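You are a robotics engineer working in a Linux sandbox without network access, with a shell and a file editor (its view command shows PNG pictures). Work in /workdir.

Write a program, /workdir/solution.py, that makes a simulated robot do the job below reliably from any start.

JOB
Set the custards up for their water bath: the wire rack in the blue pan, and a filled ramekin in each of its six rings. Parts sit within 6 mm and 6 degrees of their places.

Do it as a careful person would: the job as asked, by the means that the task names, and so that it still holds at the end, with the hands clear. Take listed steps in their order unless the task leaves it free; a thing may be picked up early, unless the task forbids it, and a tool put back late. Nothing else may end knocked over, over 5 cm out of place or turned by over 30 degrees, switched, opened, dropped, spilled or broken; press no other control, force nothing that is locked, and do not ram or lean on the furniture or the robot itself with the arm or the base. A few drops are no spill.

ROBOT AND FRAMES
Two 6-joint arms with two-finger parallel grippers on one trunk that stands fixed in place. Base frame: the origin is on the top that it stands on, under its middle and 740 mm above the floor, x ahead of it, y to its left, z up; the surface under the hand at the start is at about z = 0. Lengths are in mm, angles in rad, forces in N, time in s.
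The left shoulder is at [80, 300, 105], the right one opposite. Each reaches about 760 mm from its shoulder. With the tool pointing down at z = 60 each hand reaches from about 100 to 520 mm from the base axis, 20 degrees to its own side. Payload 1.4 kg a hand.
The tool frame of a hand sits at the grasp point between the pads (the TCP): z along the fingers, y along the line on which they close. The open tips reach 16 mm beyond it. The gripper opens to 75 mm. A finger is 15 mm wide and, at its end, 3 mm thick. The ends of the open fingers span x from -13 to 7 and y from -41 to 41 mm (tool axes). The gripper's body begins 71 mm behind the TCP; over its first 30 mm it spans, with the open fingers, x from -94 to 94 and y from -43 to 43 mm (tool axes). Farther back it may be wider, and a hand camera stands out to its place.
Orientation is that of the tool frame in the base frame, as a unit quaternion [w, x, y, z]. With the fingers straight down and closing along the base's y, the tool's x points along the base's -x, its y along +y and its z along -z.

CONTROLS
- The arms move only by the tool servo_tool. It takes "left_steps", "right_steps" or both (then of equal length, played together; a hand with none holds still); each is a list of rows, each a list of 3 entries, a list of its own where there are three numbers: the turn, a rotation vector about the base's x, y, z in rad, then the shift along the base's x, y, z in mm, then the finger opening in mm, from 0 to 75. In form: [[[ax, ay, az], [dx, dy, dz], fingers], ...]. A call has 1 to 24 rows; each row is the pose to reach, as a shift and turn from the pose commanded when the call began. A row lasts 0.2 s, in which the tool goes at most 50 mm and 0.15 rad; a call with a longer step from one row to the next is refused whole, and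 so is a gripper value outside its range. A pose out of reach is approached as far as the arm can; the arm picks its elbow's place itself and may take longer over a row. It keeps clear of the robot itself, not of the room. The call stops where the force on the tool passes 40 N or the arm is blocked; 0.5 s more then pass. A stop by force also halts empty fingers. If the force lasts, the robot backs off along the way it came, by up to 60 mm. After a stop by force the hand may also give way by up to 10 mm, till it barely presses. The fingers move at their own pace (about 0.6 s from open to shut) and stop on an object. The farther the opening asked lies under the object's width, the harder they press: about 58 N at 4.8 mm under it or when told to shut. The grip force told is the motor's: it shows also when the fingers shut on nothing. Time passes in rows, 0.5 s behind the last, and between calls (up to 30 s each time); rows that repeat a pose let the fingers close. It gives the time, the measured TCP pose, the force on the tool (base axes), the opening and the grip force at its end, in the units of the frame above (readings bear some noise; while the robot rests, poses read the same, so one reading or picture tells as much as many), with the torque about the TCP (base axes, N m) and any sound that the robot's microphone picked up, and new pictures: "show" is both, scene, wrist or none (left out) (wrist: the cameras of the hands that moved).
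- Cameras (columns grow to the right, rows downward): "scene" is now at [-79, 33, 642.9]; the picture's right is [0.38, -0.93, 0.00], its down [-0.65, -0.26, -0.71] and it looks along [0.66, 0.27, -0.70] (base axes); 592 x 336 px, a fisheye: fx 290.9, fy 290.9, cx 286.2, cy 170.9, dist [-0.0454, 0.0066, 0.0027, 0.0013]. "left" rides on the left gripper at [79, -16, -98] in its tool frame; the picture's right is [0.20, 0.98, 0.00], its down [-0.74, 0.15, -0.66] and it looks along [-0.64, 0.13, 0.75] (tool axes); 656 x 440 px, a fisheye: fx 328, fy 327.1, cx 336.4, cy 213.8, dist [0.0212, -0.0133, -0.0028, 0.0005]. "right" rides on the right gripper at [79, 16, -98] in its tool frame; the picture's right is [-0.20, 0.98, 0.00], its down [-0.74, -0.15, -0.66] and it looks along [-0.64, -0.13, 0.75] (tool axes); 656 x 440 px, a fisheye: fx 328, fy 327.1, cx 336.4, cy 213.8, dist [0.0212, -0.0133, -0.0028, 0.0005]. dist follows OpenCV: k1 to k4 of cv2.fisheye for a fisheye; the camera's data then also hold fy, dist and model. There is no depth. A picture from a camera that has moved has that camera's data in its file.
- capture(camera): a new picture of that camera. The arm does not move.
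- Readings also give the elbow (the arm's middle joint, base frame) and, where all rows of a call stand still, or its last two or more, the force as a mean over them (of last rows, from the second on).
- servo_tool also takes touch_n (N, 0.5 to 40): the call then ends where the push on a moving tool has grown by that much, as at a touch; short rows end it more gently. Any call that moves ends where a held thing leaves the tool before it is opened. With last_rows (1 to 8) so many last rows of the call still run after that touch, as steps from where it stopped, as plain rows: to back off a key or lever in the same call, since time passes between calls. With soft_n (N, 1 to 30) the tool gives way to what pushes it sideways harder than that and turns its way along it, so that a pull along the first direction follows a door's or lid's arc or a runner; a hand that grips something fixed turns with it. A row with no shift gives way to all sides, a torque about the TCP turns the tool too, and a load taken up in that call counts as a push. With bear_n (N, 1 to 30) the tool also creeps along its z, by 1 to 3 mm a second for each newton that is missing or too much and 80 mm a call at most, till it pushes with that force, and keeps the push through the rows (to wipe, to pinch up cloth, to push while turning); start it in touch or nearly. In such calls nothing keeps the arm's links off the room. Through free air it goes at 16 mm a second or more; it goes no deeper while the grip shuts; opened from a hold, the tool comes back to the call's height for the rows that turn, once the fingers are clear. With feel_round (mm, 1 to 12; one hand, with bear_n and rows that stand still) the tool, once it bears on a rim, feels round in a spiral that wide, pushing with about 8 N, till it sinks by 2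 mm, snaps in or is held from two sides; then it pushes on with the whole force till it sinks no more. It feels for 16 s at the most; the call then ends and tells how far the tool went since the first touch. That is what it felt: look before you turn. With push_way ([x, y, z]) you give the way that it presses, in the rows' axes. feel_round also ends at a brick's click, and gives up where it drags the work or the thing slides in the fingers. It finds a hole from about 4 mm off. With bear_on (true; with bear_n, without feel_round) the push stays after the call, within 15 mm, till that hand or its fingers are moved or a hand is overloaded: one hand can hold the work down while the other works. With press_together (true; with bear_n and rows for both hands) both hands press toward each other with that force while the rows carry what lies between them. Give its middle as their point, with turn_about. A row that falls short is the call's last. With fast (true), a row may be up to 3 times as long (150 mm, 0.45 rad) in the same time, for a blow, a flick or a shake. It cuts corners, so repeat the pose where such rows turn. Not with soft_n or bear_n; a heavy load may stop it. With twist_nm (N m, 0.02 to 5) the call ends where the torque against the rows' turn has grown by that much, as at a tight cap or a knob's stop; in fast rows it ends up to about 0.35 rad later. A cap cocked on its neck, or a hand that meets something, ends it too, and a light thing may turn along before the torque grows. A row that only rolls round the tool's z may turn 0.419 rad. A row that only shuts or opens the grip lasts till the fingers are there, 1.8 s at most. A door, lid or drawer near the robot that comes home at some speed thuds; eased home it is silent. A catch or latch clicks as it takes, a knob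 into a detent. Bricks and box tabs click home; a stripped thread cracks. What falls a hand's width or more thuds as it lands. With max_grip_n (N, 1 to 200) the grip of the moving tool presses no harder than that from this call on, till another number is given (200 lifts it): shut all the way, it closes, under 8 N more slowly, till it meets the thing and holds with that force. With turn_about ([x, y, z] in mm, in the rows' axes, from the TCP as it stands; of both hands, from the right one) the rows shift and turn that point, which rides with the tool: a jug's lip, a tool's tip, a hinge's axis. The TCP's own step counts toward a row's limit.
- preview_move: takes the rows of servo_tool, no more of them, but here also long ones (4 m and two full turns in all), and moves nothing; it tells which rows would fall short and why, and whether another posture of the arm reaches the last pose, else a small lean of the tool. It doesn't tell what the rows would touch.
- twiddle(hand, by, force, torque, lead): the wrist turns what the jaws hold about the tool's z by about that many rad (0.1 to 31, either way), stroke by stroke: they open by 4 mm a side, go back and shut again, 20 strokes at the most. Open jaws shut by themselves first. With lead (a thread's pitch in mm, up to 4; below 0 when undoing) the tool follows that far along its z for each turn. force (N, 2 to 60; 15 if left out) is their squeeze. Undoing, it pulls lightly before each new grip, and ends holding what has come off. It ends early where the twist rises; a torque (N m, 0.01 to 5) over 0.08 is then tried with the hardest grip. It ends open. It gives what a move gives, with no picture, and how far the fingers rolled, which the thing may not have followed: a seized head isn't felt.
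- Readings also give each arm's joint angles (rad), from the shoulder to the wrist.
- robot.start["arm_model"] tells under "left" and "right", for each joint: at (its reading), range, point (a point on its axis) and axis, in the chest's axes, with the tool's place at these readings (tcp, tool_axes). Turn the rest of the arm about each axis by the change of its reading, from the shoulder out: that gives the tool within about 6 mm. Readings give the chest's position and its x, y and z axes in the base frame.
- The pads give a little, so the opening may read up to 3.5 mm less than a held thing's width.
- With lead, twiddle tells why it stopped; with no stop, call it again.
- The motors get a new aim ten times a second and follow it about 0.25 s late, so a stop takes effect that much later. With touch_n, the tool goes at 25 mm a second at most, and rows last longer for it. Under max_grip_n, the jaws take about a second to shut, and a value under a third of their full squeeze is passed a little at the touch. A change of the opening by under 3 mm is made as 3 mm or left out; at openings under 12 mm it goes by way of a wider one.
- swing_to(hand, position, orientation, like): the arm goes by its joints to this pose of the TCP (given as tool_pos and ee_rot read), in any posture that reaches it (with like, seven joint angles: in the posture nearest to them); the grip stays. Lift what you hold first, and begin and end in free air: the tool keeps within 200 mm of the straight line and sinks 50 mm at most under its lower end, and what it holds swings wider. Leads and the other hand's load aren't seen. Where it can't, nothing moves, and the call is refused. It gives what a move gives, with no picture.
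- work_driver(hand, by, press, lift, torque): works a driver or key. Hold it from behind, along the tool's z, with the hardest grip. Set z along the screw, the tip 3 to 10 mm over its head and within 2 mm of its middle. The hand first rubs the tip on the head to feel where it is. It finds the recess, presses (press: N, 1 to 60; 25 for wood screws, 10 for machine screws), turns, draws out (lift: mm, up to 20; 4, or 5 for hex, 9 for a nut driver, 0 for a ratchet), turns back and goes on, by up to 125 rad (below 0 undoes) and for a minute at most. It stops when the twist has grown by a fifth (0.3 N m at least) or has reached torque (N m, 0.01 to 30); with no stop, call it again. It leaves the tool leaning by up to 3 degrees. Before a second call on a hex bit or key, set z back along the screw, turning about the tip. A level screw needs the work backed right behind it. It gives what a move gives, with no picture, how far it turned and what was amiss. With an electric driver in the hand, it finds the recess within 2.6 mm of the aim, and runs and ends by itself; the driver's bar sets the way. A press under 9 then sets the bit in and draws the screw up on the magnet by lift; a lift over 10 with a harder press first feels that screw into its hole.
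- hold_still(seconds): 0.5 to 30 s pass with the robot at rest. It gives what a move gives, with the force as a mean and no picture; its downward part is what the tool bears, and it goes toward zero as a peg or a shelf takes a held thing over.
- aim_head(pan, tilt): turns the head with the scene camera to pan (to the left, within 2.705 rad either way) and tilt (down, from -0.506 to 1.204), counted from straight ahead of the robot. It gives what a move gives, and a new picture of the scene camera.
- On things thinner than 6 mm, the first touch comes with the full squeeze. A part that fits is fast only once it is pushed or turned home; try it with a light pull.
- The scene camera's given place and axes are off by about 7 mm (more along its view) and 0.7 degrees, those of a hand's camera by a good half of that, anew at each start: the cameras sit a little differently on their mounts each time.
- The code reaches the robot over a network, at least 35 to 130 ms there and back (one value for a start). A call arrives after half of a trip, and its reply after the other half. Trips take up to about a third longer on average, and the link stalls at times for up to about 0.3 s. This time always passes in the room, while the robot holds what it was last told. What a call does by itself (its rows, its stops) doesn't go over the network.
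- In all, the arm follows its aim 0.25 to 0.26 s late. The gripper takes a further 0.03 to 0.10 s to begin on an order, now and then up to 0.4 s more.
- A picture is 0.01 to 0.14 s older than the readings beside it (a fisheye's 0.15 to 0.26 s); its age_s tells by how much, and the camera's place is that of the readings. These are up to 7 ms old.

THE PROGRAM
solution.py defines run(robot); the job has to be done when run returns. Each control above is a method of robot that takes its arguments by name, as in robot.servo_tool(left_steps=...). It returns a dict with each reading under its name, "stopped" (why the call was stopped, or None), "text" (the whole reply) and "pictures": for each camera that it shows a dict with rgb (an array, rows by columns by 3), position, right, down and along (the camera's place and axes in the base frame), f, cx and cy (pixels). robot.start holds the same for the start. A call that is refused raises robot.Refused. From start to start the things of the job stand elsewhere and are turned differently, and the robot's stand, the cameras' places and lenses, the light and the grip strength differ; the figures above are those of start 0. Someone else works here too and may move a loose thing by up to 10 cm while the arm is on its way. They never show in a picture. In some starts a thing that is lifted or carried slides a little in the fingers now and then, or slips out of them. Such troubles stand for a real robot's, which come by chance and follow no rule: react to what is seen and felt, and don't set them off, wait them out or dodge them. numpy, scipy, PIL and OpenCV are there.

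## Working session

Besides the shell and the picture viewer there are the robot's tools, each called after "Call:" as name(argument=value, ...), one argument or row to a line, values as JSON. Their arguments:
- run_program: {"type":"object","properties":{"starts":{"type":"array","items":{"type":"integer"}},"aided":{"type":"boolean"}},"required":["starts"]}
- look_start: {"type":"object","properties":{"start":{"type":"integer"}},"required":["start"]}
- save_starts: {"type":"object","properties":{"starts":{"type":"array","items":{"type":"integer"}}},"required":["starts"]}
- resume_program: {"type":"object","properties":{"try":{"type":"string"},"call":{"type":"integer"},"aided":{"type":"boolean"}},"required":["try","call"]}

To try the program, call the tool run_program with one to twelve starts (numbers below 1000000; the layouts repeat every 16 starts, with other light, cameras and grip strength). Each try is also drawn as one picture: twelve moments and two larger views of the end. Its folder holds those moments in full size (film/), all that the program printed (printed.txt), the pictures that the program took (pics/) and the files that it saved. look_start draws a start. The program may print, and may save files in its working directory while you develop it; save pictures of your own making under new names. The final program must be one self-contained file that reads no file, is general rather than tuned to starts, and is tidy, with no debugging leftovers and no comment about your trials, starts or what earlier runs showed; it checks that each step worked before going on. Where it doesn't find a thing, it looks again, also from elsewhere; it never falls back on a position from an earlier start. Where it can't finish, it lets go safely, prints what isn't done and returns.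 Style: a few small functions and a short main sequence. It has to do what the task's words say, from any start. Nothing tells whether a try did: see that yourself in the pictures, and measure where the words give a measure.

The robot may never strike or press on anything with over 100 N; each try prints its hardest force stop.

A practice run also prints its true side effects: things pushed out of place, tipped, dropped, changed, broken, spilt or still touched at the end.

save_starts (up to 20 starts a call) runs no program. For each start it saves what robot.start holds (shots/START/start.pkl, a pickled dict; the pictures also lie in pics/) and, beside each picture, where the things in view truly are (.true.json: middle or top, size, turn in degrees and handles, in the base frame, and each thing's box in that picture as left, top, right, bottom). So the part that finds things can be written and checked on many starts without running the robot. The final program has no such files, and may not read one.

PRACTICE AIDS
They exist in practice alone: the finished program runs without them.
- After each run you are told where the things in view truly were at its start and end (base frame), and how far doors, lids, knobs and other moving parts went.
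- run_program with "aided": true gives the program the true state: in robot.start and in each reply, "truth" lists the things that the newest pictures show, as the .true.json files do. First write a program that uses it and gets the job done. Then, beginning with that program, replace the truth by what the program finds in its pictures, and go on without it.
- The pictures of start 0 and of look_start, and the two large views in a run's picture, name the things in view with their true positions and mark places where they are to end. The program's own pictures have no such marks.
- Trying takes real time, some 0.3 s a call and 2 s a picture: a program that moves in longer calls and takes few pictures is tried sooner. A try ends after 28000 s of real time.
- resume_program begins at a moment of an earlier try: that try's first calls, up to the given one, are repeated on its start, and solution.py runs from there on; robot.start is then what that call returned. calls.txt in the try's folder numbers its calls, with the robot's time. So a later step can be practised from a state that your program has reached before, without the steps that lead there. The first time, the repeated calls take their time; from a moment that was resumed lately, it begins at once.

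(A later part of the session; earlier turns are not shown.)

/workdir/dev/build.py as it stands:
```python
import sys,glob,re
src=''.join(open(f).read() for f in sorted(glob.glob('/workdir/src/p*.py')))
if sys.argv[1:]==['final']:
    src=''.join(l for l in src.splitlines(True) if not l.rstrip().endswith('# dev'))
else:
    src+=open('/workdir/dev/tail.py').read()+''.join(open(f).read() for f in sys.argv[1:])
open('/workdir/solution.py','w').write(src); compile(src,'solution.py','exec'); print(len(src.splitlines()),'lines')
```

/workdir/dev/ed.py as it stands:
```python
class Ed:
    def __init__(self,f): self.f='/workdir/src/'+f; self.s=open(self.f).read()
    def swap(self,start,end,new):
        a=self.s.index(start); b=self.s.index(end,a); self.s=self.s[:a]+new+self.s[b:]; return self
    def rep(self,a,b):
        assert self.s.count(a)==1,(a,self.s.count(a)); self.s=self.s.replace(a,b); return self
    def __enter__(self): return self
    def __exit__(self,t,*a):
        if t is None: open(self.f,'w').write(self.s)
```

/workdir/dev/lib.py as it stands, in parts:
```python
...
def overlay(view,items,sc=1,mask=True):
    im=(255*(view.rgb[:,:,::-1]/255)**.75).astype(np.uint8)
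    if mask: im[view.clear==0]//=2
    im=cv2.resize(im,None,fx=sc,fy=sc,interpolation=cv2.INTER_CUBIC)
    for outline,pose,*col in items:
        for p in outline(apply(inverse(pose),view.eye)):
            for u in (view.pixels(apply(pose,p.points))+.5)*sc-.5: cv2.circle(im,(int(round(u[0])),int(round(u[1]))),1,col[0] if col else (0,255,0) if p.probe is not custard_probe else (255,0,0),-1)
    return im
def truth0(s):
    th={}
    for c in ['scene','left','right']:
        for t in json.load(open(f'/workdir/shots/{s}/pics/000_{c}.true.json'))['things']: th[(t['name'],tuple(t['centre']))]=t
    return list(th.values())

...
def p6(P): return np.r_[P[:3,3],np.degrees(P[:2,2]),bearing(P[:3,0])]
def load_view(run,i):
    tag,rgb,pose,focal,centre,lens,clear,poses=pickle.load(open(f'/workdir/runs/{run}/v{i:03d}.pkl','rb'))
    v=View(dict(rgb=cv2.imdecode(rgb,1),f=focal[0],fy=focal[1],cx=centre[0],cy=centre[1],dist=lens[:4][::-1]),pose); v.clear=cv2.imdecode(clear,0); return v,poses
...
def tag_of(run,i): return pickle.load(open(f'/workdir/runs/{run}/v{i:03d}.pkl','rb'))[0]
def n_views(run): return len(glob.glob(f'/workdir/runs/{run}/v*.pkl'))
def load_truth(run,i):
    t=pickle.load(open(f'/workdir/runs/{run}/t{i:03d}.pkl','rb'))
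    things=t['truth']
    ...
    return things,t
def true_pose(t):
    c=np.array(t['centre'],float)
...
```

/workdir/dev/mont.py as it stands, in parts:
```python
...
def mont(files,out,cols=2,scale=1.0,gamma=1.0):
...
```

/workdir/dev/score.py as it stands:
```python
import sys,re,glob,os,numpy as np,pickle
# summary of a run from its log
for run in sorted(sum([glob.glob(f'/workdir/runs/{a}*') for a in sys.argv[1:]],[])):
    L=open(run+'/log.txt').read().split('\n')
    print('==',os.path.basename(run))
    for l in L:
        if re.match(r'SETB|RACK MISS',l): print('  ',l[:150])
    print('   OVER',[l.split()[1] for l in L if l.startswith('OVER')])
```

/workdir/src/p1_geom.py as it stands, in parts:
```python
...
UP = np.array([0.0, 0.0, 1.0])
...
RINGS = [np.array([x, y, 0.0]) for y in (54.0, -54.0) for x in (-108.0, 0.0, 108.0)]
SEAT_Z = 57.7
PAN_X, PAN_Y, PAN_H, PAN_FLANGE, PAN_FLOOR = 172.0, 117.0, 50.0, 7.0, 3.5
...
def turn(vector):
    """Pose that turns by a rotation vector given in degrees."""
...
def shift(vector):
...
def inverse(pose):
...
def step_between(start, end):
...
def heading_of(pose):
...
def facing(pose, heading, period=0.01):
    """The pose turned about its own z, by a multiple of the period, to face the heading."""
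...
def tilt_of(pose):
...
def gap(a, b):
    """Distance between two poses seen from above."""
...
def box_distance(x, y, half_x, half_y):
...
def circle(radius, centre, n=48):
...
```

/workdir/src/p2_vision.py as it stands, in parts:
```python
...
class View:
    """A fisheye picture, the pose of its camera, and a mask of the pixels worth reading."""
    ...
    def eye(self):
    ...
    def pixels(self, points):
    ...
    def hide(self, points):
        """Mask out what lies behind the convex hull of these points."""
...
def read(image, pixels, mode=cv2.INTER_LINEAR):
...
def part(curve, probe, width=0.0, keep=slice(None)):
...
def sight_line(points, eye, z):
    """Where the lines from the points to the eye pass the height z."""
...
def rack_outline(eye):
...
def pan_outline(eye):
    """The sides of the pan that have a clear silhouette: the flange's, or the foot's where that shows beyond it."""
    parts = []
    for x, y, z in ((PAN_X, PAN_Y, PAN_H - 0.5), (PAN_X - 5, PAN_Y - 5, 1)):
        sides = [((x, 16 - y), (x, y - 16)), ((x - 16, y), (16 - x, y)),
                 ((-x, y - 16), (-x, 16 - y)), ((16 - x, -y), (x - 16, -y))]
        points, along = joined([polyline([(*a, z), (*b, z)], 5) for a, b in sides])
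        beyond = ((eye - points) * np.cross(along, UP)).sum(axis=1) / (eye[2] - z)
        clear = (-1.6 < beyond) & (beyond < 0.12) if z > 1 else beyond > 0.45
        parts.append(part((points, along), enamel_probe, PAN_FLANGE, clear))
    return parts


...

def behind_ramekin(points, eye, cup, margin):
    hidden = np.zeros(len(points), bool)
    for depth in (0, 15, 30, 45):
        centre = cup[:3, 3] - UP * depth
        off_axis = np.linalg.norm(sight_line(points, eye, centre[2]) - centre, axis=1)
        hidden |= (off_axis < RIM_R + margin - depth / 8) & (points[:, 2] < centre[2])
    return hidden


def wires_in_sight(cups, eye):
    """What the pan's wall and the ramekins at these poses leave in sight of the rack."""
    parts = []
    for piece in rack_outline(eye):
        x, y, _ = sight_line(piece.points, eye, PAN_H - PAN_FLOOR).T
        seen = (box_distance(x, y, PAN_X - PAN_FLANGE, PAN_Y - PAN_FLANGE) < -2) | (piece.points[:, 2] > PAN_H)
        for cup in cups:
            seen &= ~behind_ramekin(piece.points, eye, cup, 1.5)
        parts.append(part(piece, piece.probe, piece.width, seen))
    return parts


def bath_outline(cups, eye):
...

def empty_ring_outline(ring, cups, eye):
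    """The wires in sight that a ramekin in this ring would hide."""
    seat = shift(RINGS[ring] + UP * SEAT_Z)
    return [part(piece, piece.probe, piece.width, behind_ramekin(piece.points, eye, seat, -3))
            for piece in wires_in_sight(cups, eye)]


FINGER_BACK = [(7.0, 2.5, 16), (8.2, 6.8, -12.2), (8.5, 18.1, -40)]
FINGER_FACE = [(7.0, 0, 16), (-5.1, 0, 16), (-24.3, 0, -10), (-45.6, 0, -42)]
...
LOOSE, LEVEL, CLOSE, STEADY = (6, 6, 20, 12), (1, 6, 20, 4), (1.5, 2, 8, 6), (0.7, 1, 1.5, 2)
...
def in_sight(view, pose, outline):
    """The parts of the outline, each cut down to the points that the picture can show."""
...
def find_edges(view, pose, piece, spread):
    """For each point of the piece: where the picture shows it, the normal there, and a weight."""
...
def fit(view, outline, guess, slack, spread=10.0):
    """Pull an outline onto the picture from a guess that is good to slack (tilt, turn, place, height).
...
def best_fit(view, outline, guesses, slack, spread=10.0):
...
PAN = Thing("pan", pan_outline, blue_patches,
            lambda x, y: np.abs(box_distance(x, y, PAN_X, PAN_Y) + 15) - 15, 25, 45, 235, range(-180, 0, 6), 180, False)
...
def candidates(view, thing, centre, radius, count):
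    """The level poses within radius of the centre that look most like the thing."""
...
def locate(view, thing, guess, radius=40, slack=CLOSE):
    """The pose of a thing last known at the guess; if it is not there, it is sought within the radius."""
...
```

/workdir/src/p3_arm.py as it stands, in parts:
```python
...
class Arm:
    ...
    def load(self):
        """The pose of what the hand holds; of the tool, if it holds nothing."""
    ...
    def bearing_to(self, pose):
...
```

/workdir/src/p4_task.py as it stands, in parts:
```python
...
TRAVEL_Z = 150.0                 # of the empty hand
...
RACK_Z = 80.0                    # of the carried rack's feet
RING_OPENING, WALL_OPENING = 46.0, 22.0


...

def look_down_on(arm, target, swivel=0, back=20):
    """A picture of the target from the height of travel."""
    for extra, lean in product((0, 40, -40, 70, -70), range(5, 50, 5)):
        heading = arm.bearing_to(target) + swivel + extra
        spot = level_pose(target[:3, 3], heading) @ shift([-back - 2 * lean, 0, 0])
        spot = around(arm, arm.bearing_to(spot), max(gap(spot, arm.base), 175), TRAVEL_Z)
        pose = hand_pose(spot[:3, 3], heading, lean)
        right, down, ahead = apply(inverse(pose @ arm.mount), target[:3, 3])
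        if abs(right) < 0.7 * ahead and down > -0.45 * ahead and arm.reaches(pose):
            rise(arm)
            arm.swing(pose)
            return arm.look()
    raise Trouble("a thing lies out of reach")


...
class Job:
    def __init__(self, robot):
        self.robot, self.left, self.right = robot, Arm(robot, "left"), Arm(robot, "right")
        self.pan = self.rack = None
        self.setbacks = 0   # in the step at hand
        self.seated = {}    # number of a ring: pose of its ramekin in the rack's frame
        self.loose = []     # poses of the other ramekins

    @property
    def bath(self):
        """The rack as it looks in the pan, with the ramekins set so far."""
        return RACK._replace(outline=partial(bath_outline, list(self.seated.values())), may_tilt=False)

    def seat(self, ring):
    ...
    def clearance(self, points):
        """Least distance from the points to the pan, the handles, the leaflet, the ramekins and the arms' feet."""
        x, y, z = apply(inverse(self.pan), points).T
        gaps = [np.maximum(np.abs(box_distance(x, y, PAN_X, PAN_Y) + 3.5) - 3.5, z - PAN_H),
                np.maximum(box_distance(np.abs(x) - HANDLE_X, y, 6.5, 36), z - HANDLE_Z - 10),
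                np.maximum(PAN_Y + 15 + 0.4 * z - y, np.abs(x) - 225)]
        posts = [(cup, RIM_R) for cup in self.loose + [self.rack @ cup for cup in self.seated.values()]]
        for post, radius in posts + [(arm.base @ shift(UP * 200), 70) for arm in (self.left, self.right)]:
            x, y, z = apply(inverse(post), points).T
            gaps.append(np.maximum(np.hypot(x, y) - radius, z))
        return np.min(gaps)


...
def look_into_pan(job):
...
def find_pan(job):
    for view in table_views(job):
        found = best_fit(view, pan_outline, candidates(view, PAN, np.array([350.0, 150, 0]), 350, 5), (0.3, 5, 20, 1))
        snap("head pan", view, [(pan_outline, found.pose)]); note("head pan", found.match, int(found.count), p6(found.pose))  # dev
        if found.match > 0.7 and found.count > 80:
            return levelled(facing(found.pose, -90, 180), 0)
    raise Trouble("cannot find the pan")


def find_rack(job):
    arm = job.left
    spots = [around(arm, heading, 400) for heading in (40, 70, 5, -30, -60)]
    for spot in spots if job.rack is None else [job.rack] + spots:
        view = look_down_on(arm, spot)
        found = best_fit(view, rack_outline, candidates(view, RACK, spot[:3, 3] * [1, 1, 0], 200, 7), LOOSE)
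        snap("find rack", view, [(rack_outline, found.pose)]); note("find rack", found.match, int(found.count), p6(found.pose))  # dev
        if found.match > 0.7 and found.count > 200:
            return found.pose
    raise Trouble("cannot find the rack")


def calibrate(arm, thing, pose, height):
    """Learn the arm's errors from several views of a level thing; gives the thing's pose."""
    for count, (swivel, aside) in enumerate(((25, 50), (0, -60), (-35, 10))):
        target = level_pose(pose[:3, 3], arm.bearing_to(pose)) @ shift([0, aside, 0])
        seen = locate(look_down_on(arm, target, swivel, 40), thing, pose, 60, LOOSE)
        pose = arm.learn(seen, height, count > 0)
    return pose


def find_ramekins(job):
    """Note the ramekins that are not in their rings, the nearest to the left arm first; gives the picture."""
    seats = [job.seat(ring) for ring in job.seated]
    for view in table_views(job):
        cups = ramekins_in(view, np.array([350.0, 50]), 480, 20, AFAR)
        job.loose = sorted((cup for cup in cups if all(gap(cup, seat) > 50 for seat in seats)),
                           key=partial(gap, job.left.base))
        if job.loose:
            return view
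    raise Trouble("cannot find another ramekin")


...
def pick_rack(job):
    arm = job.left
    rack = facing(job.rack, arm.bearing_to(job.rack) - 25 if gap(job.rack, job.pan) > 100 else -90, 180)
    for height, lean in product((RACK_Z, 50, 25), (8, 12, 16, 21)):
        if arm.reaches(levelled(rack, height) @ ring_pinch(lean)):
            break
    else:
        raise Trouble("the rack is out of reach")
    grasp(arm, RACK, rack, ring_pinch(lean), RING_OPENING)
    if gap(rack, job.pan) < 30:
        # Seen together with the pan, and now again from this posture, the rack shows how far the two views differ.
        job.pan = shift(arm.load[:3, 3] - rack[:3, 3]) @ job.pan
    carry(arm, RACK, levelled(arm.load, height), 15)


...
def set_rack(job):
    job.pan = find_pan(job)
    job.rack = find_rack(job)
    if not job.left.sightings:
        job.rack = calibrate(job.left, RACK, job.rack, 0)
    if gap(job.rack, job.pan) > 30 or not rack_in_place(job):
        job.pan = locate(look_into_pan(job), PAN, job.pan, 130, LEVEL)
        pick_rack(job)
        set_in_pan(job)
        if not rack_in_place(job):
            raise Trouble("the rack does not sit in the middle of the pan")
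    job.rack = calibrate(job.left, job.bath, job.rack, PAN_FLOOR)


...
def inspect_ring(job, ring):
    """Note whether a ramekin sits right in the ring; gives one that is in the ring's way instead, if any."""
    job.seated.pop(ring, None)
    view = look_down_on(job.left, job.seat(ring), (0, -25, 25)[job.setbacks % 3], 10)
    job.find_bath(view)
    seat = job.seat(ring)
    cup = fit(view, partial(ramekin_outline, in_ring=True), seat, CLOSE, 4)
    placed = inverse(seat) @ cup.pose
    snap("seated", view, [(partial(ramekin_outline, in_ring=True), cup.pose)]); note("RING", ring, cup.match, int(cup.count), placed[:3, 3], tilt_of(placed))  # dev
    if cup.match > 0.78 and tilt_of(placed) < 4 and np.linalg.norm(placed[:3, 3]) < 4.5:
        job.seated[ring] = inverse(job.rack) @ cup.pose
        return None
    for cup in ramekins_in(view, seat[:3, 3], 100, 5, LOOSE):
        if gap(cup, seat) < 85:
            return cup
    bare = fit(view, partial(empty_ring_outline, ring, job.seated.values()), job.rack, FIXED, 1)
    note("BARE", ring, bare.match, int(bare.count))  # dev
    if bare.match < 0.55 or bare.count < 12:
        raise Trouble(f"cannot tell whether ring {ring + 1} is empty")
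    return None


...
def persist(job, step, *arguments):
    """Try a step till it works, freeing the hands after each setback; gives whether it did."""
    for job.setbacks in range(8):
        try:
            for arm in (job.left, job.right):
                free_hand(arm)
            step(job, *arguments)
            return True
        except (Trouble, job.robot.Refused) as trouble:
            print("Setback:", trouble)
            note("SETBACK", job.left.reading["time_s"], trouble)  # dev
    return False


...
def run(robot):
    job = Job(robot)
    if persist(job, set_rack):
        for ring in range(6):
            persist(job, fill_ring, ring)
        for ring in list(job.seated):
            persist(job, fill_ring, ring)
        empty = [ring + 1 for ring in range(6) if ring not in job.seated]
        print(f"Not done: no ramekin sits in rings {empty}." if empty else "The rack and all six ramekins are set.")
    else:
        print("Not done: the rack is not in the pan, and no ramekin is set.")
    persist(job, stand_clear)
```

View /workdir/pics/b.png

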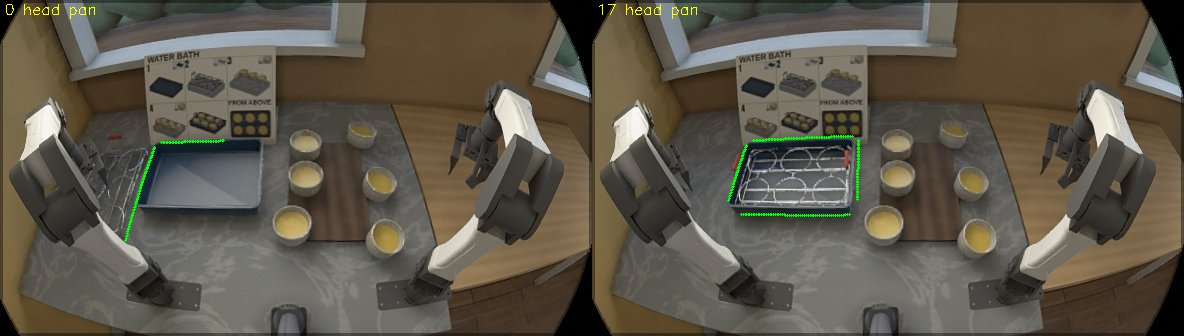

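View /workdir/pics/a.png

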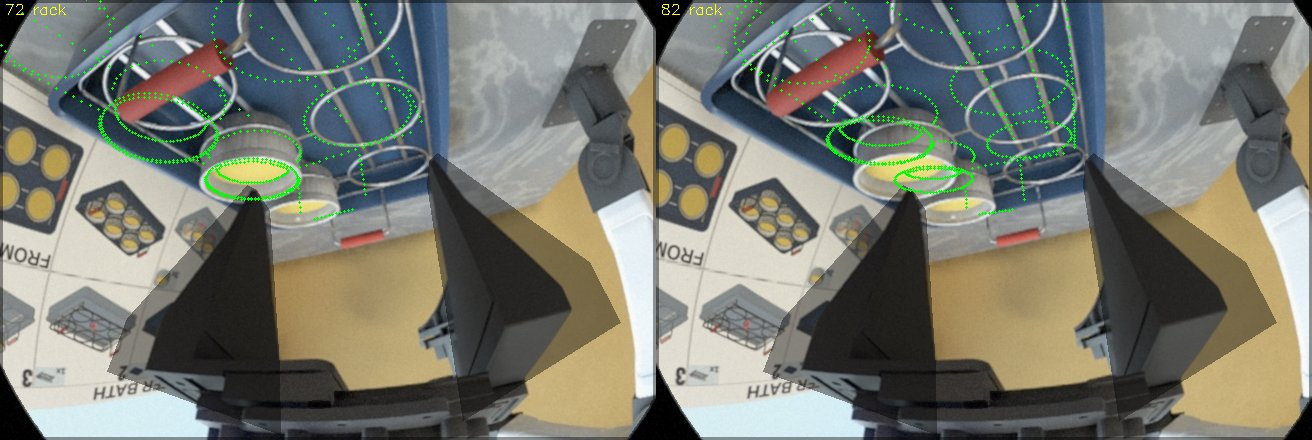

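```bash
cd /workdir && cat > /tmp/e1.py <<'E'
exec(open('/workdir/dev/ed.py').read())
with Ed('p2_vision.py') as e:
    e.rep('''        clear = (-1.6 < beyond) & (beyond < 0.12) if z > 1 else beyond > 0.45
''','''        clear = (-most < beyond) & (beyond < least) if z > 1 else beyond > 0.45
''')
    e.rep('''    parts = []
    for x, y, z in ((PAN_X, PAN_Y, PAN_H - 0.5)''','''    parts, (least, most) = [], (0.45, 9) if eye[2] > 450 else (0.12, 1.6)
    for x, y, z in ((PAN_X, PAN_Y, PAN_H - 0.5)''')
    e.swap('def wires_in_sight','def empty_ring_outline','''def bath_outline(filled, eye):
    """What the pan's wall and the ramekins in the filled rings leave in sight of the rack."""
    parts = []
    for piece in rack_outline(eye):
        x, y, _ = sight_line(piece.points, eye, PAN_H - PAN_FLOOR).T
        seen = (box_distance(x, y, PAN_X - PAN_FLANGE, PAN_Y - PAN_FLANGE) < -2) | (piece.points[:, 2] > PAN_H)
        for ring in filled:
            seen &= ~behind_ramekin(piece.points, eye, ring, 2)
        parts.append(part(piece, piece.probe, piece.width, seen))
    return parts


''')
    e.swap('def empty_ring_outline','FINGER_BACK =','''def empty_ring_outline(ring, filled, eye):
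    """The wires in sight that a ramekin in this ring would hide."""
    return [part(piece, piece.probe, piece.width, behind_ramekin(piece.points, eye, ring, -3))
            for piece in bath_outline(filled, eye)]


''')
    e.rep('def behind_ramekin(points, eye, cup, margin):','def behind_ramekin(points, eye, ring, margin):')
    e.rep('centre = cup[:3, 3] - UP * depth','centre = RINGS[ring] + UP * (SEAT_Z - depth)')
with Ed('p4_task.py') as e:
    e.rep('''        self.seated = {}    # number of a ring: pose of its ramekin in the rack's frame
        self.loose = []     # poses of the other ramekins
''','''        self.filled = set()   # numbers of the rings that hold a ramekin
        self.loose = []       # poses of the other ramekins
''')
    e.rep('self.setbacks = 0   # in','self.setbacks = 0     # in')
    e.rep('partial(bath_outline, list(self.seated.values()))','partial(bath_outline, self.filled)')
    e.rep('[self.rack @ cup for cup in self.seated.values()]','[self.seat(ring) for ring in self.filled]')
    e.s=e.s.replace('job.seated.pop(ring, None)','job.filled.discard(ring)').replace('job.seated.values()','job.filled').replace('list(job.seated)','sorted(job.filled)')
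    e.rep('''    if cup.match > 0.78 and tilt_of(placed) < 4 and np.linalg.norm(placed[:3, 3]) < 4.5:
        job.seated[ring] = inverse(job.rack) @ cup.pose
''','''    if cup.match > 0.78 and tilt_of(placed) < 5 and np.hypot(*placed[:2, 3]) < 6 and abs(placed[2, 3]) < 6:
        job.filled.add(ring)
''')
    e.s=e.s.replace('job.seated','job.filled')
    e.rep('found.match > 0.7 and found.count > 80','found.match > 0.7 and found.count > 110')
    e.rep('''        seen = locate(look_down_on(arm, target, swivel, 40), thing, pose, 60, LOOSE)
''','''        view = look_down_on(arm, target, swivel, 40)
        guesses = [view.pose @ turn([x, y, 0]) @ inverse(view.pose) @ pose for x, y in product((0, -4, 4, -8, 8), repeat=2)]
        seen = locate(view, thing, best_fit(view, thing.outline, guesses, LOOSE).pose, 60, LOOSE)
''')
    e.rep('range(8):\n        try','range(12):\n        try')
E
python3 /tmp/e1.py && cat > dev/t38.py <<'E'
exec(open('/workdir/dev/lib.py').read())
import time
note=lambda *a:None
np.set_printoptions(precision=1)
for s in range(16):
    st=pickle.load(open(f'shots/{s}/start.pkl','rb')); v=View(st['pictures']['scene'])
    f=best_fit(v,pan_outline,candidates(v,PAN,np.array([350.0, 150, 0]), 350, 5), (0.3, 5, 20, 1))
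    t=[true_pose(t) for t in truth0(s) if t['name']=='enamel pan'][0]
    print(s,round(f.match,2),int(f.count),step_between(t,facing(f.pose,-90,180))[2:])
for run in sorted(glob.glob('runs/01[3-8]*')):
    run=run[5:]
    for i in range(n_views(run)):
        if tag_of(run,i)=='head pan':
            v,_=load_view(run,i)
            try: th,_=load_truth(run,i); t=[true_pose(t) for t in th if t['name']=='enamel pan'][0]
            except Exception: t=np.eye(4)
            fs=[fit(v,pan_outline,g,(0.3,5,20,1)) for g in candidates(v,PAN,np.array([350.0, 150, 0]), 350, 5)]
            fs.sort(key=merit,reverse=True)
            print(run,i,[(round(float(f.match),2),int(f.count),step_between(t,facing(f.pose,-90,180))[2:5].round().tolist()) for f in fs[:2]])
run='018_start2'
for i in (72,77,82,87,92):
    v,_=load_view(run,i); _,(pose,)=load_view(run,73); t0=time.time()
    o=partial(bath_outline,{0,1})
    fs=[fit(v,o,v.pose @ turn([x, y, 0]) @ inverse(v.pose) @ pose,LOOSE) for x, y in product((0, -4, 4, -8, 8), repeat=2)]
    print(i,time.time()-t0,[round(float(f.match),2) for f in fs],p6(max(fs,key=merit).pose))
E
OMP_NUM_THREADS=1 python3 dev/t38.py
```

```text
0 0.95 191 [ 0.5  3.2 -2.2  0. ]
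1 0.98 197 [-0.2 13.9 -1.3 -0.5]
2 0.95 192 [ -0.3  12.  -12.   -0.8]
3 0.93 187 [ 0.3  4.5 -1.2 -0.7]
4 0.69 139 [-0.8  3.1  8.8 -0.6]
5 0.63 127 [  1.1   2.4 -13.3  -0.5]
6 0.89 180 [-0.   4.5 -3.3 -0.2]
7 0.98 197 [ 0.4  3.8  3.3 -0.9]
8 0.92 186 [-0.2 14.8  7.9 -0.2]
9 0.95 191 [ 0.6 -0.9 -9.  -0.4]
10 0.59 119 [  2.8 -13.7 -62.4  -0.4]
11 0.8 162 [-0.5 -0.6 12.8 -0.9]
12 0.8 161 [-0.5  8.9 -3.4 -0.5]
13 0.93 187 [ 0.1 -3.9  6.1 -0.3]
14 0.92 185 [ 0.4 -4.3  0.7 -0.6]
15 0.89 179 [ -0.3   6.1 -10.6  -0.7]
014_start4 0 [(0.91, 183, [-91.0, 404.0, 227.0]), (0.66, 132, [-91.0, 403.0, 184.0])]
015_start4 0 [(0.95, 191, [-91.0, 404.0, 226.0]), (0.69, 138, [-91.0, 403.0, 185.0])]
016_start1 0 [(1.0, 202, [-1.0, 13.0, -6.0]), (0.6, 120, [-1.0, 14.0, -54.0])]
016_start1 14 [(1.0, 201, [-0.0, 13.0, -5.0]), (0.77, 156, [-0.0, 14.0, -47.0])]
016_start4 0 [(0.9, 182, [-1.0, 15.0, 2.0]), (0.66, 133, [-0.0, 14.0, -40.0])]
016_start6 0 [(0.97, 195, [-0.0, 6.0, -4.0]), (0.67, 136, [-0.0, 6.0, -36.0])]
016_start6 13 [(0.95, 191, [0.0, 5.0, -4.0]), (0.61, 123, [0.0, 5.0, -34.0])]
016_start6 24 [(0.97, 195, [0.0, 5.0, -4.0]), (0.61, 124, [0.0, 5.0, -34.0])]
016_start6 35 [(0.99, 199, [0.0, 5.0, -4.0]), (0.64, 129, [0.0, 5.0, -35.0])]
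017_start1 0 [(1.0, 202, [-0.0, 13.0, -6.0]), (0.62, 124, [-1.0, 13.0, -52.0])]
017_start4 0 [(0.9, 181, [-1.0, 16.0, 2.0]), (0.64, 129, [-1.0, 15.0, -40.0])]
017_start6 0 [(0.97, 195, [-0.0, 6.0, -4.0]), (0.68, 136, [-0.0, 6.0, -36.0])]
018_start0 0 [(1.0, 202, [0.0, 4.0, -1.0]), (0.55, 111, [1.0, 3.0, -45.0])]
018_start0 17 [(0.99, 200, [1.0, 4.0, -1.0]), (0.75, 151, [1.0, 4.0, -54.0])]
018_start2 0 [(1.0, 202, [-0.0, 10.0, -18.0]), (0.59, 119, [-0.0, 12.0, -74.0])]
018_start3 0 [(0.8, 160, [0.0, 7.0, -4.0]), (0.53, 107, [0.0, 8.0, -54.0])]
018_start3 17 [(0.99, 200, [0.0, 7.0, -3.0]), (0.53, 107, [-90.0, 62.0, 51.0])]
018_start5 0 [(0.51, 102, [-89.0, 52.0, 39.0]), (0.5, 100, [0.0, -2.0, -18.0])]
018_start5 17 [(0.74, 149, [1.0, -2.0, -16.0]), (0.66, 132, [1.0, -0.0, -66.0])]
018_start5 23 [(0.85, 171, [1.0, -2.0, -7.0]), (0.63, 126, [1.0, -0.0, -57.0])]
018_start6 0 [(0.98, 197, [-0.0, 7.0, -4.0]), (0.65, 130, [-0.0, 6.0, -36.0])]
018_start6 14 [(0.95, 191, [-0.0, 11.0, -4.0]), (0.54, 108, [1.0, 7.0, -86.0])]
018_start7 0 [(1.0, 202, [-0.0, 7.0, 8.0]), (0.64, 129, [-0.0, 9.0, -35.0])]
72 1.3185913562774658 [0.41, 0.3, 0.3, 0.27, 0.32, 0.87, 0.34, 0.88, 0.26, 0.32, 0.3, 0.28, 0.31, 0.27, 0.37, 0.67, 0.3, 0.87, 0.33, 0.29, 0.31, 0.3, 0.34, 0.28, 0.39] [363.9 264.9  21.4  -3.1  -3.7 -83.3]
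77 1.3093748092651367 [0.43, 0.31, 0.32, 0.3, 0.32, 0.69, 0.32, 0.87, 0.33, 0.3, 0.31, 0.34, 0.33, 0.26, 0.37, 0.86, 0.34, 0.87, 0.29, 0.28, 0.36, 0.34, 0.28, 0.34, 0.35] [364.  264.7  21.8  -3.1  -3.8 -83.3]
82 1.363196611404419 [0.41, 0.32, 0.31, 0.28, 0.3, 0.76, 0.32, 0.88, 0.29, 0.3, 0.31, 0.29, 0.31, 0.27, 0.38, 0.88, 0.33, 0.87, 0.32, 0.32, 0.35, 0.31, 0.34, 0.29, 0.35] [363.9 264.6  21.3  -3.1  -3.7 -83.2]
87 1.3781118392944336 [0.4, 0.32, 0.32, 0.31, 0.32, 0.87, 0.31, 0.87, 0.32, 0.3, 0.33, 0.32, 0.28, 0.27, 0.34, 0.87, 0.33, 0.73, 0.32, 0.32, 0.33, 0.32, 0.29, 0.29, 0.37] [366.  263.9  21.6  -3.2  -3.8 -83.3]
92 1.320497751235962 [0.42, 0.31, 0.29, 0.32, 0.31, 0.83, 0.32, 0.87, 0.32, 0.27, 0.3, 0.32, 0.33, 0.27, 0.35, 0.87, 0.38, 0.87, 0.29, 0.33, 0.36, 0.31, 0.33, 0.29, 0.34] [364.7 264.1  21.3  -3.2  -3.8 -83.3]
```

```bash
cd /workdir && cat > dev/t39.py <<'E'
exec(open('/workdir/dev/lib.py').read())
note=lambda *a:None
ims=[]
def show(v,t):
    f=fit(v,pan_outline,t,(0.3,5,20,1))
    im=overlay(v,[],3,False)
    for p in in_sight(v,f.pose,pan_outline):
        pts,found,n,w=find_edges(v,f.pose,p,2)
        for u,ww in zip(found,w): cv2.circle(im,tuple(np.int32((u+.5)*3)),1,(0,255,0) if ww>.4 else (0,0,255),-1)
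    c=np.int32(v.pixels(t[:3,3])*3)
    b=cv2.resize(cv2.cvtColor(np.uint8(np.clip(128+v.blue*120,0,255)),cv2.COLOR_GRAY2BGR),None,fx=3,fy=3)
    sl=np.s_[max(c[1]-170,0):c[1]+150,max(c[0]-260,0):c[0]+260]
    ims.extend([cv2.resize(im[sl],(520,320)),cv2.resize(b[sl],(520,320))]); print(f.match,f.count)
v,_=load_view('018_start5',0); th,_=load_truth('018_start5',0); show(v,[true_pose(t) for t in th if t['name']=='enamel pan'][0])
for s in (4,10):
    st=pickle.load(open(f'shots/{s}/start.pkl','rb')); v=View(st['pictures']['scene'])
    show(v,[true_pose(t) for t in truth0(s) if t['name']=='enamel pan'][0])
mont(ims,'pics/a.png',2,1)
E
OMP_NUM_THREADS=1 python3 dev/t39.py
```

```text
0.4950495 100.0
0.68082064 137.52577
0.46200812 93.32564
```

View /workdir/pics/a.png

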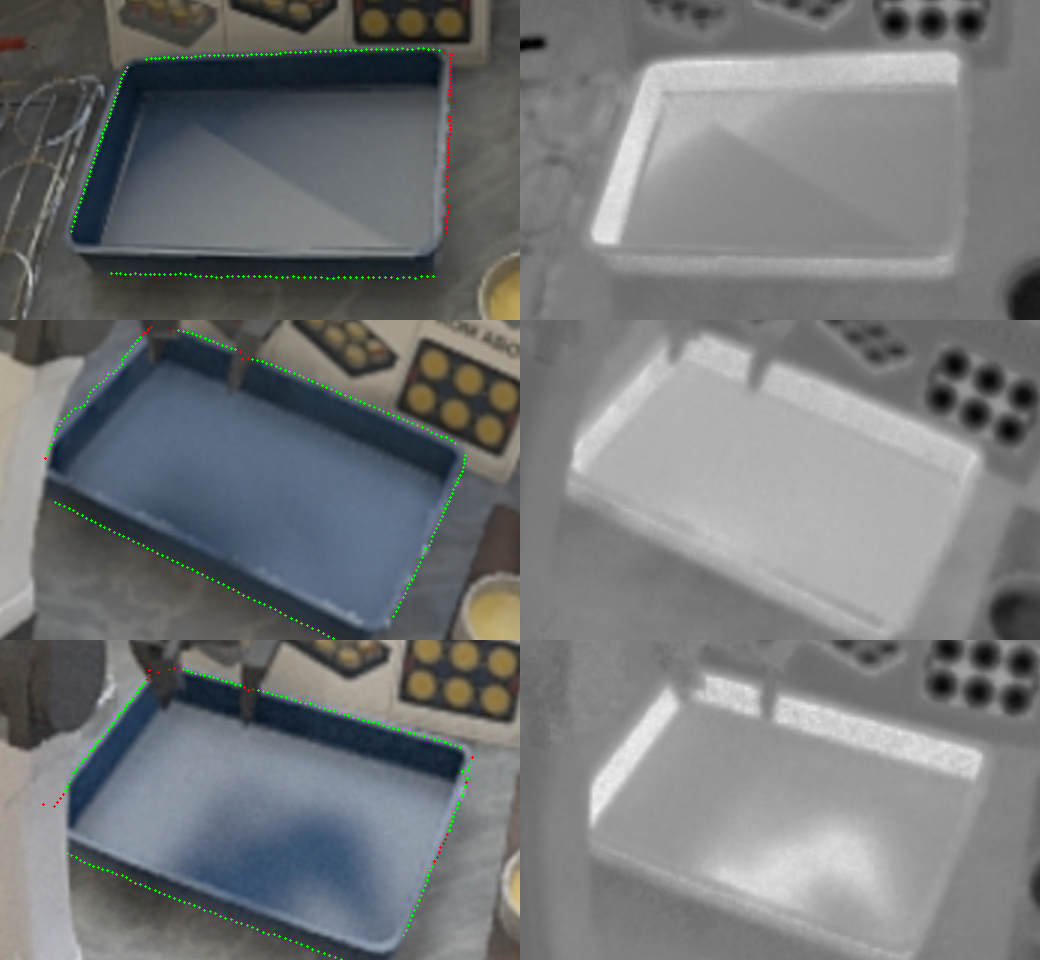

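```bash
cd /workdir && cat > dev/t40.py <<'E'
exec(open('/workdir/dev/lib.py').read())
import time
note=lambda *a:None
np.set_printoptions(precision=1)
cases=[]
for s in range(16):
    st=pickle.load(open(f'shots/{s}/start.pkl','rb')); v=View(st['pictures']['scene'])
    cases.append((s,v,[true_pose(t) for t in truth0(s) if t['name']=='enamel pan'][0]))
for run in ('018_start3','018_start5'):
    for i in range(n_views(run)):
        if tag_of(run,i)=='head pan':
            v,_=load_view(run,i); th,_=load_truth(run,i); cases.append(((run,i),v,[true_pose(t) for t in th if t['name']=='enamel pan'][0]))
for s,v,t in cases:
    c=candidates(v,PAN,np.array([350.0, 150, 0]), 350, 5); out=[]
    for slack,spread in (((0.3,5,20,1),10),((1,5,20,8),10),((1,5,20,8),18)):
        fs=sorted([fit(v,pan_outline,g,slack,spread) for g in c],key=merit,reverse=True)
        f=fs[0]
        out.append(f"{f.match:.2f} {step_between(t,facing(f.pose,-90,180))[2:].round()} 2nd {fs[1].match:.2f}")
    print(s,' | '.join(out))
E
OMP_NUM_THREADS=1 python3 dev/t40.py
```

```text
0 0.95 [ 0.  3. -2.  0.] 2nd 0.40 | 0.95 [ 1.  1. -2.  2.] 2nd 0.41 | 0.95 [ 1.  1. -2.  2.] 2nd 0.41
1 0.98 [-0. 14. -1. -0.] 2nd 0.60 | 0.98 [-0. 16. -0. -3.] 2nd 0.61 | 0.98 [-0. 16. -0. -3.] 2nd 0.61
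2 0.95 [ -0.  12. -12.  -1.] 2nd 0.95 | 0.96 [  0.  15. -11.  -5.] 2nd 0.96 | 0.96 [  0.  15. -11.  -5.] 2nd 0.96
3 0.93 [ 0.  5. -1. -1.] 2nd 0.66 | 0.97 [  0.  14.   8. -17.] 2nd 0.68 | 0.97 [  0.  14.   8. -17.] 2nd 0.68
4 0.69 [-1.  3.  9. -1.] 2nd 0.67 | 0.96 [ -1.  12.  11. -17.] 2nd 0.95 | 0.96 [ -1.  12.  11. -17.] 2nd 0.95
5 0.63 [  1.   2. -13.  -0.] 2nd 0.62 | 0.89 [  0.  12.  -3. -16.] 2nd 0.87 | 0.88 [  0.  12.  -3. -16.] 2nd 0.87
6 0.89 [-0.  5. -3. -0.] 2nd 0.89 | 0.96 [ -1.  15.   9. -15.] 2nd 0.85 | 0.95 [ -1.  15.   9. -15.] 2nd 0.95
7 0.98 [ 0.  4.  3. -1.] 2nd 0.50 | 1.00 [  0.   9.   8. -10.] 2nd 0.51 | 1.00 [  0.   9.   8. -10.] 2nd 0.51
8 0.92 [-0. 15.  8. -0.] 2nd 0.44 | 0.94 [-0. 17.  9. -3.] 2nd 0.44 | 0.94 [-0. 17.  9. -3.] 2nd 0.44
9 0.95 [ 1. -1. -9. -0.] 2nd 0.94 | 0.92 [ 0.  2. -6. -5.] 2nd 0.91 | 0.92 [ 0.  2. -6. -5.] 2nd 0.91
10 0.59 [  3. -14. -62.  -0.] 2nd 0.47 | 0.95 [  1.   3.  -0. -23.] 2nd 0.60 | 0.95 [  1.   4.  -0. -23.] 2nd 0.65
11 0.80 [-1. -1. 13. -1.] 2nd 0.46 | 1.00 [ -1.  10.  11. -17.] 2nd 0.46 | 1.00 [ -1.  10.  11. -17.] 2nd 0.46
12 0.80 [-0.  9. -3. -1.] 2nd 0.51 | 0.85 [-1. 16.  3. -9.] 2nd 0.52 | 0.85 [-1. 15.  3. -9.] 2nd 0.50
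13 0.93 [ 0. -4.  6. -0.] 2nd 0.87 | 0.93 [  1.   2.  14. -10.] 2nd 0.92 | 0.95 [ 0. -3.  7. -4.] 2nd 0.92
14 0.92 [ 0. -4.  1. -1.] 2nd 0.79 | 0.94 [  0.   5.  11. -16.] 2nd 0.93 | 0.93 [  0.   4.  11. -16.] 2nd 0.93
15 0.89 [ -0.   6. -11.  -1.] 2nd 0.56 | 0.95 [ 0. 10. -8. -9.] 2nd 0.65 | 0.94 [ 0. 10. -8. -9.] 2nd 0.65
('018_start3', 0) 0.80 [ 0.  7. -4. -1.] 2nd 0.53 | 0.97 [  0.  15.   5. -14.] 2nd 0.65 | 0.97 [  0.  15.   5. -14.] 2nd 0.64
('018_start3', 17) 0.99 [ 0.  7. -3. -1.] 2nd 0.53 | 0.99 [ 0.  9. -1. -5.] 2nd 0.54 | 0.99 [ 0.  9. -1. -5.] 2nd 0.55
('018_start5', 0) 0.51 [-89.  52.  39.  -0.] 2nd 0.50 | 0.83 [  0.   7.  -5. -19.] 2nd 0.62 | 0.83 [  0.   7.  -5. -19.] 2nd 0.51
('018_start5', 17) 0.74 [  1.  -2. -16.  -0.] 2nd 0.66 | 0.96 [  0.   6.  -5. -16.] 2nd 0.65 | 0.96 [  0.   6.  -5. -16.] 2nd 0.63
('018_start5', 23) 0.85 [ 1. -2. -7. -1.] 2nd 0.63 | 0.92 [  1.   6.  -5. -16.] 2nd 0.69 | 0.92 [  1.   6.  -5. -16.] 2nd 0.67
```

```bash
cd /workdir && python3 dev/score.py 018 | cut -c1-170; grep -n "HOVER\|^pan\|RACK MISS" runs/018_start0/log.txt runs/018_start7/log.txt | cut -c1-200
```

```text
== 018_start0
   RACK MISS 0.99 [-0.  -0.   0.1 -0.5 -5.8  3.2] 0.8 2.94
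   SETBACK 79.0 the rack does not sit in the middle of the pan
   RACK MISS 0.99 [-0.  -0.   0.2 -0.7 -5.7  3.3] 0.81 2.89
   RACK MISS 0.99 [ 0.  -0.   0.7  0.2  0.6  3.2] 0.8 2.97
   OVER ['2.53', '3.03', '1.29', '2.81', '1.22', '1.79']
== 018_start2
   RACK MISS 0.99 [-0.  -0.   1.2  1.3 -2.1  3.3] 0.4 1.77
   SETBACK 221.8 cannot see the rack
   SETBACK 254.6 cannot see the rack
   SETBACK 280.7 cannot see the rack
   SETBACK 295.9 cannot see the rack
   SETBACK 321.4 cannot see the rack
   SETBACK 356.9 cannot see the rack
   SETBACK 383.1 cannot see the rack
   OVER ['1.14', '1.64']
== 018_start3
   RACK MISS 0.98 [-0.   0.   0.7  2.  -4.7  3.1] 0.24 2.19
   SETBACK 75.8 the rack does not sit in the middle of the pan
   RACK MISS 0.97 [-0.   0.   0.7  1.9 -4.8  3.1] 0.24 2.3
   RACK MISS 0.99 [-0.   0.   1.4  0.6  0.6  3.1] 0.25 1.67
   SETBACK 504.2 the ramekin has been moved
   SETBACK 684.7 stopped in row 5 (right hand): the held thing left the tool; the commanded pose is now the measured one
   SETBACK 787.9 stopped in row 7 (left hand): the held thing left the tool; the commanded pose is now the measured one
   SETBACK 821.1 stopped in row 7 (left hand): the held thing left the tool; the commanded pose is now the measured one
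   OVER ['1.73', '1.76', '2.21', '1.88', '0.29', '0.45', '0.74', '0.66']
== 018_start5
   RACK MISS 0.92 [-0.   0.   0.2 -1.3 -2.8  3.2] 1.05 -0.8
   SETBACK 82.6 the rack does not sit in the middle of the pan
   RACK MISS 0.9 [-0.  -0.   0.3 -2.8 -2.6  3.4] 1.12 -0.62
   SETBACK 113.1 stopped in row 9 (left hand): the held thing left the tool; the commanded pose is now the measured one
   RACK MISS 0.91 [ 0.   0.   0.4 -4.1  4.7  3.3] 1.08 -0.87
   RACK MISS 0.93 [-0.   0.   0.5 -0.7 -1.1  3.2] 1.03 -0.63
   OVER ['1.77', '3.78', '2.94', '2.3', '1.95', '1.23']
== 018_start6
   SETBACK 55.0 the pan is not where it was seen
   RACK MISS 0.99 [-0.   0.   1.2 -0.5 -2.5  3.3] 1.26 -0.84
   OVER ['2.44', '0.79', '1.82', '1.96', '0.61', '0.54']
== 018_start7
   RACK MISS 0.95 [-0.   0.  -0.1  0.2  1.3  3.3] 0.71 2.96
   OVER ['2.94', '2.82', '3.08', '2.18', '1.89', '1.66']
runs/018_start0/log.txt:24:pan 0.99 127 [392.6 213.8  -0.2   0.4   0.5 -92.3] d [-0.5  0.4 -1.7 -6.  -1.7 -0.2]
runs/018_start0/log.txt:52:HOVER pan 0.84 55 [394.7 213.7   0.2   0.3   0.2 -91.9] [ 0.4 -0.1  0.4  2.1 -0.1  0.5]
runs/018_start0/log.txt:58:HOVER pan 0.88 21 [395.7 213.7  -0.1   0.2   0.2 -92. ] [-0.  -0.  -0.1  1.  -0.  -0.3]
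runs/018_start0/log.txt:74:RACK MISS 0.99 [-0.  -0.   0.1 -0.5 -5.8  3.2] 0.8 2.94
runs/018_start0/log.txt:85:RACK MISS 0.99 [-0.  -0.   0.2 -0.7 -5.7  3.3] 0.81 2.89
runs/018_start0/log.txt:88:pan 1.0 125 [391.9 215.8   0.2   0.4   1.  -92.2] d [-1.   0.3 -2.  -6.9  0.6  0.2]
runs/018_start0/log.txt:111:HOVER pan 0.81 52 [396.1 218.7   0.8   0.2   0.4 -91.8] [ 0.6 -0.1  0.4  2.1 -0.   1.1]
runs/018_start0/log.txt:117:HOVER pan 0.83 19 [396.7 218.6   0.6   0.2   0.4 -91.7] [ 0.  -0.   0.1  0.6 -0.  -0.2]
runs/018_start0/log.txt:131:RACK MISS 0.99 [ 0.  -0.   0.7  0.2  0.6  3.2] 0.8 2.97
runs/018_start7/log.txt:24:pan 0.86 110 [327.8 204.5  -4.   -0.5   0.3 -87.3] d [-0.3 -0.5 -0.1 -7.9 -3.1 -4. ]
runs/018_start7/log.txt:52:HOVER pan 0.88 59 [328.2 204.6  -0.3  -0.7   0.2 -87.4] [ 0.  -0.2 -0.2  0.4  0.1  3.7]
runs/018_start7/log.txt:58:HOVER pan 0.85 35 [327.8 204.6  -0.5  -0.7   0.2 -87.3] [ 0.1  0.   0.1 -0.4 -0.  -0.2]
runs/018_start7/log.txt:75:RACK MISS 0.95 [-0.   0.  -0.1  0.2  1.3  3.3] 0.71 2.96
```

```bash
cd /workdir && cat > /tmp/e2.py <<'E'
exec(open('/workdir/dev/ed.py').read())
with Ed('p4_task.py') as e:
    e.rep('350, 5), (0.3, 5, 20, 1))','350, 5), (1, 5, 20, 8))')
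    e.rep('''def look_down_on(arm, target, swivel=0, back=20):
    """A picture of the target from the height of travel."""''','''def look_down_on(arm, target, swivel=0, back=20, height=TRAVEL_Z):
    """A picture of the target from above, the hand turned by swivel from the arm's direction."""''')
    e.rep('max(gap(spot, arm.base), 175), TRAVEL_Z)','max(gap(spot, arm.base), 175), height)')
    e.rep('''def find_rack(job):''','''def sight_pan(job):
    """Find the pan with the hand's camera; if it is clear, also its far end from the posture that sets the rack in."""
    job.pan = locate(look_into_pan(job), PAN, job.pan, 130, LEVEL)
    if gap(job.rack, job.pan) > APART:
        end = job.pan @ shift([PAN_X, -30, 0])
        view = look_down_on(job.left, end, heading_of(end) - job.left.bearing_to(end), 25, 90)
        job.pan = locate(view, PAN, job.pan, 130, (0.5, 1, 6, 2))


def find_rack(job):''')
    e.rep('''        job.pan = locate(look_into_pan(job), PAN, job.pan, 130, LEVEL)
        pick_rack''','''        sight_pan(job)
        pick_rack''')
    e.rep('if gap(job.rack, job.pan) > 100 else','if gap(job.rack, job.pan) > APART else')
    e.rep('if gap(rack, job.pan) < 30:','if gap(rack, job.pan) < APART:')
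    e.rep('''RING_OPENING, WALL_OPENING = 46.0, 22.0
''','''APART = 250.0                    # between the middles of rack and pan when the one is clear of the other
RING_OPENING, WALL_OPENING = 46.0, 22.0
''')
E
python3 /tmp/e2.py && python3 dev/build.py
```

```text
1218 lines
```

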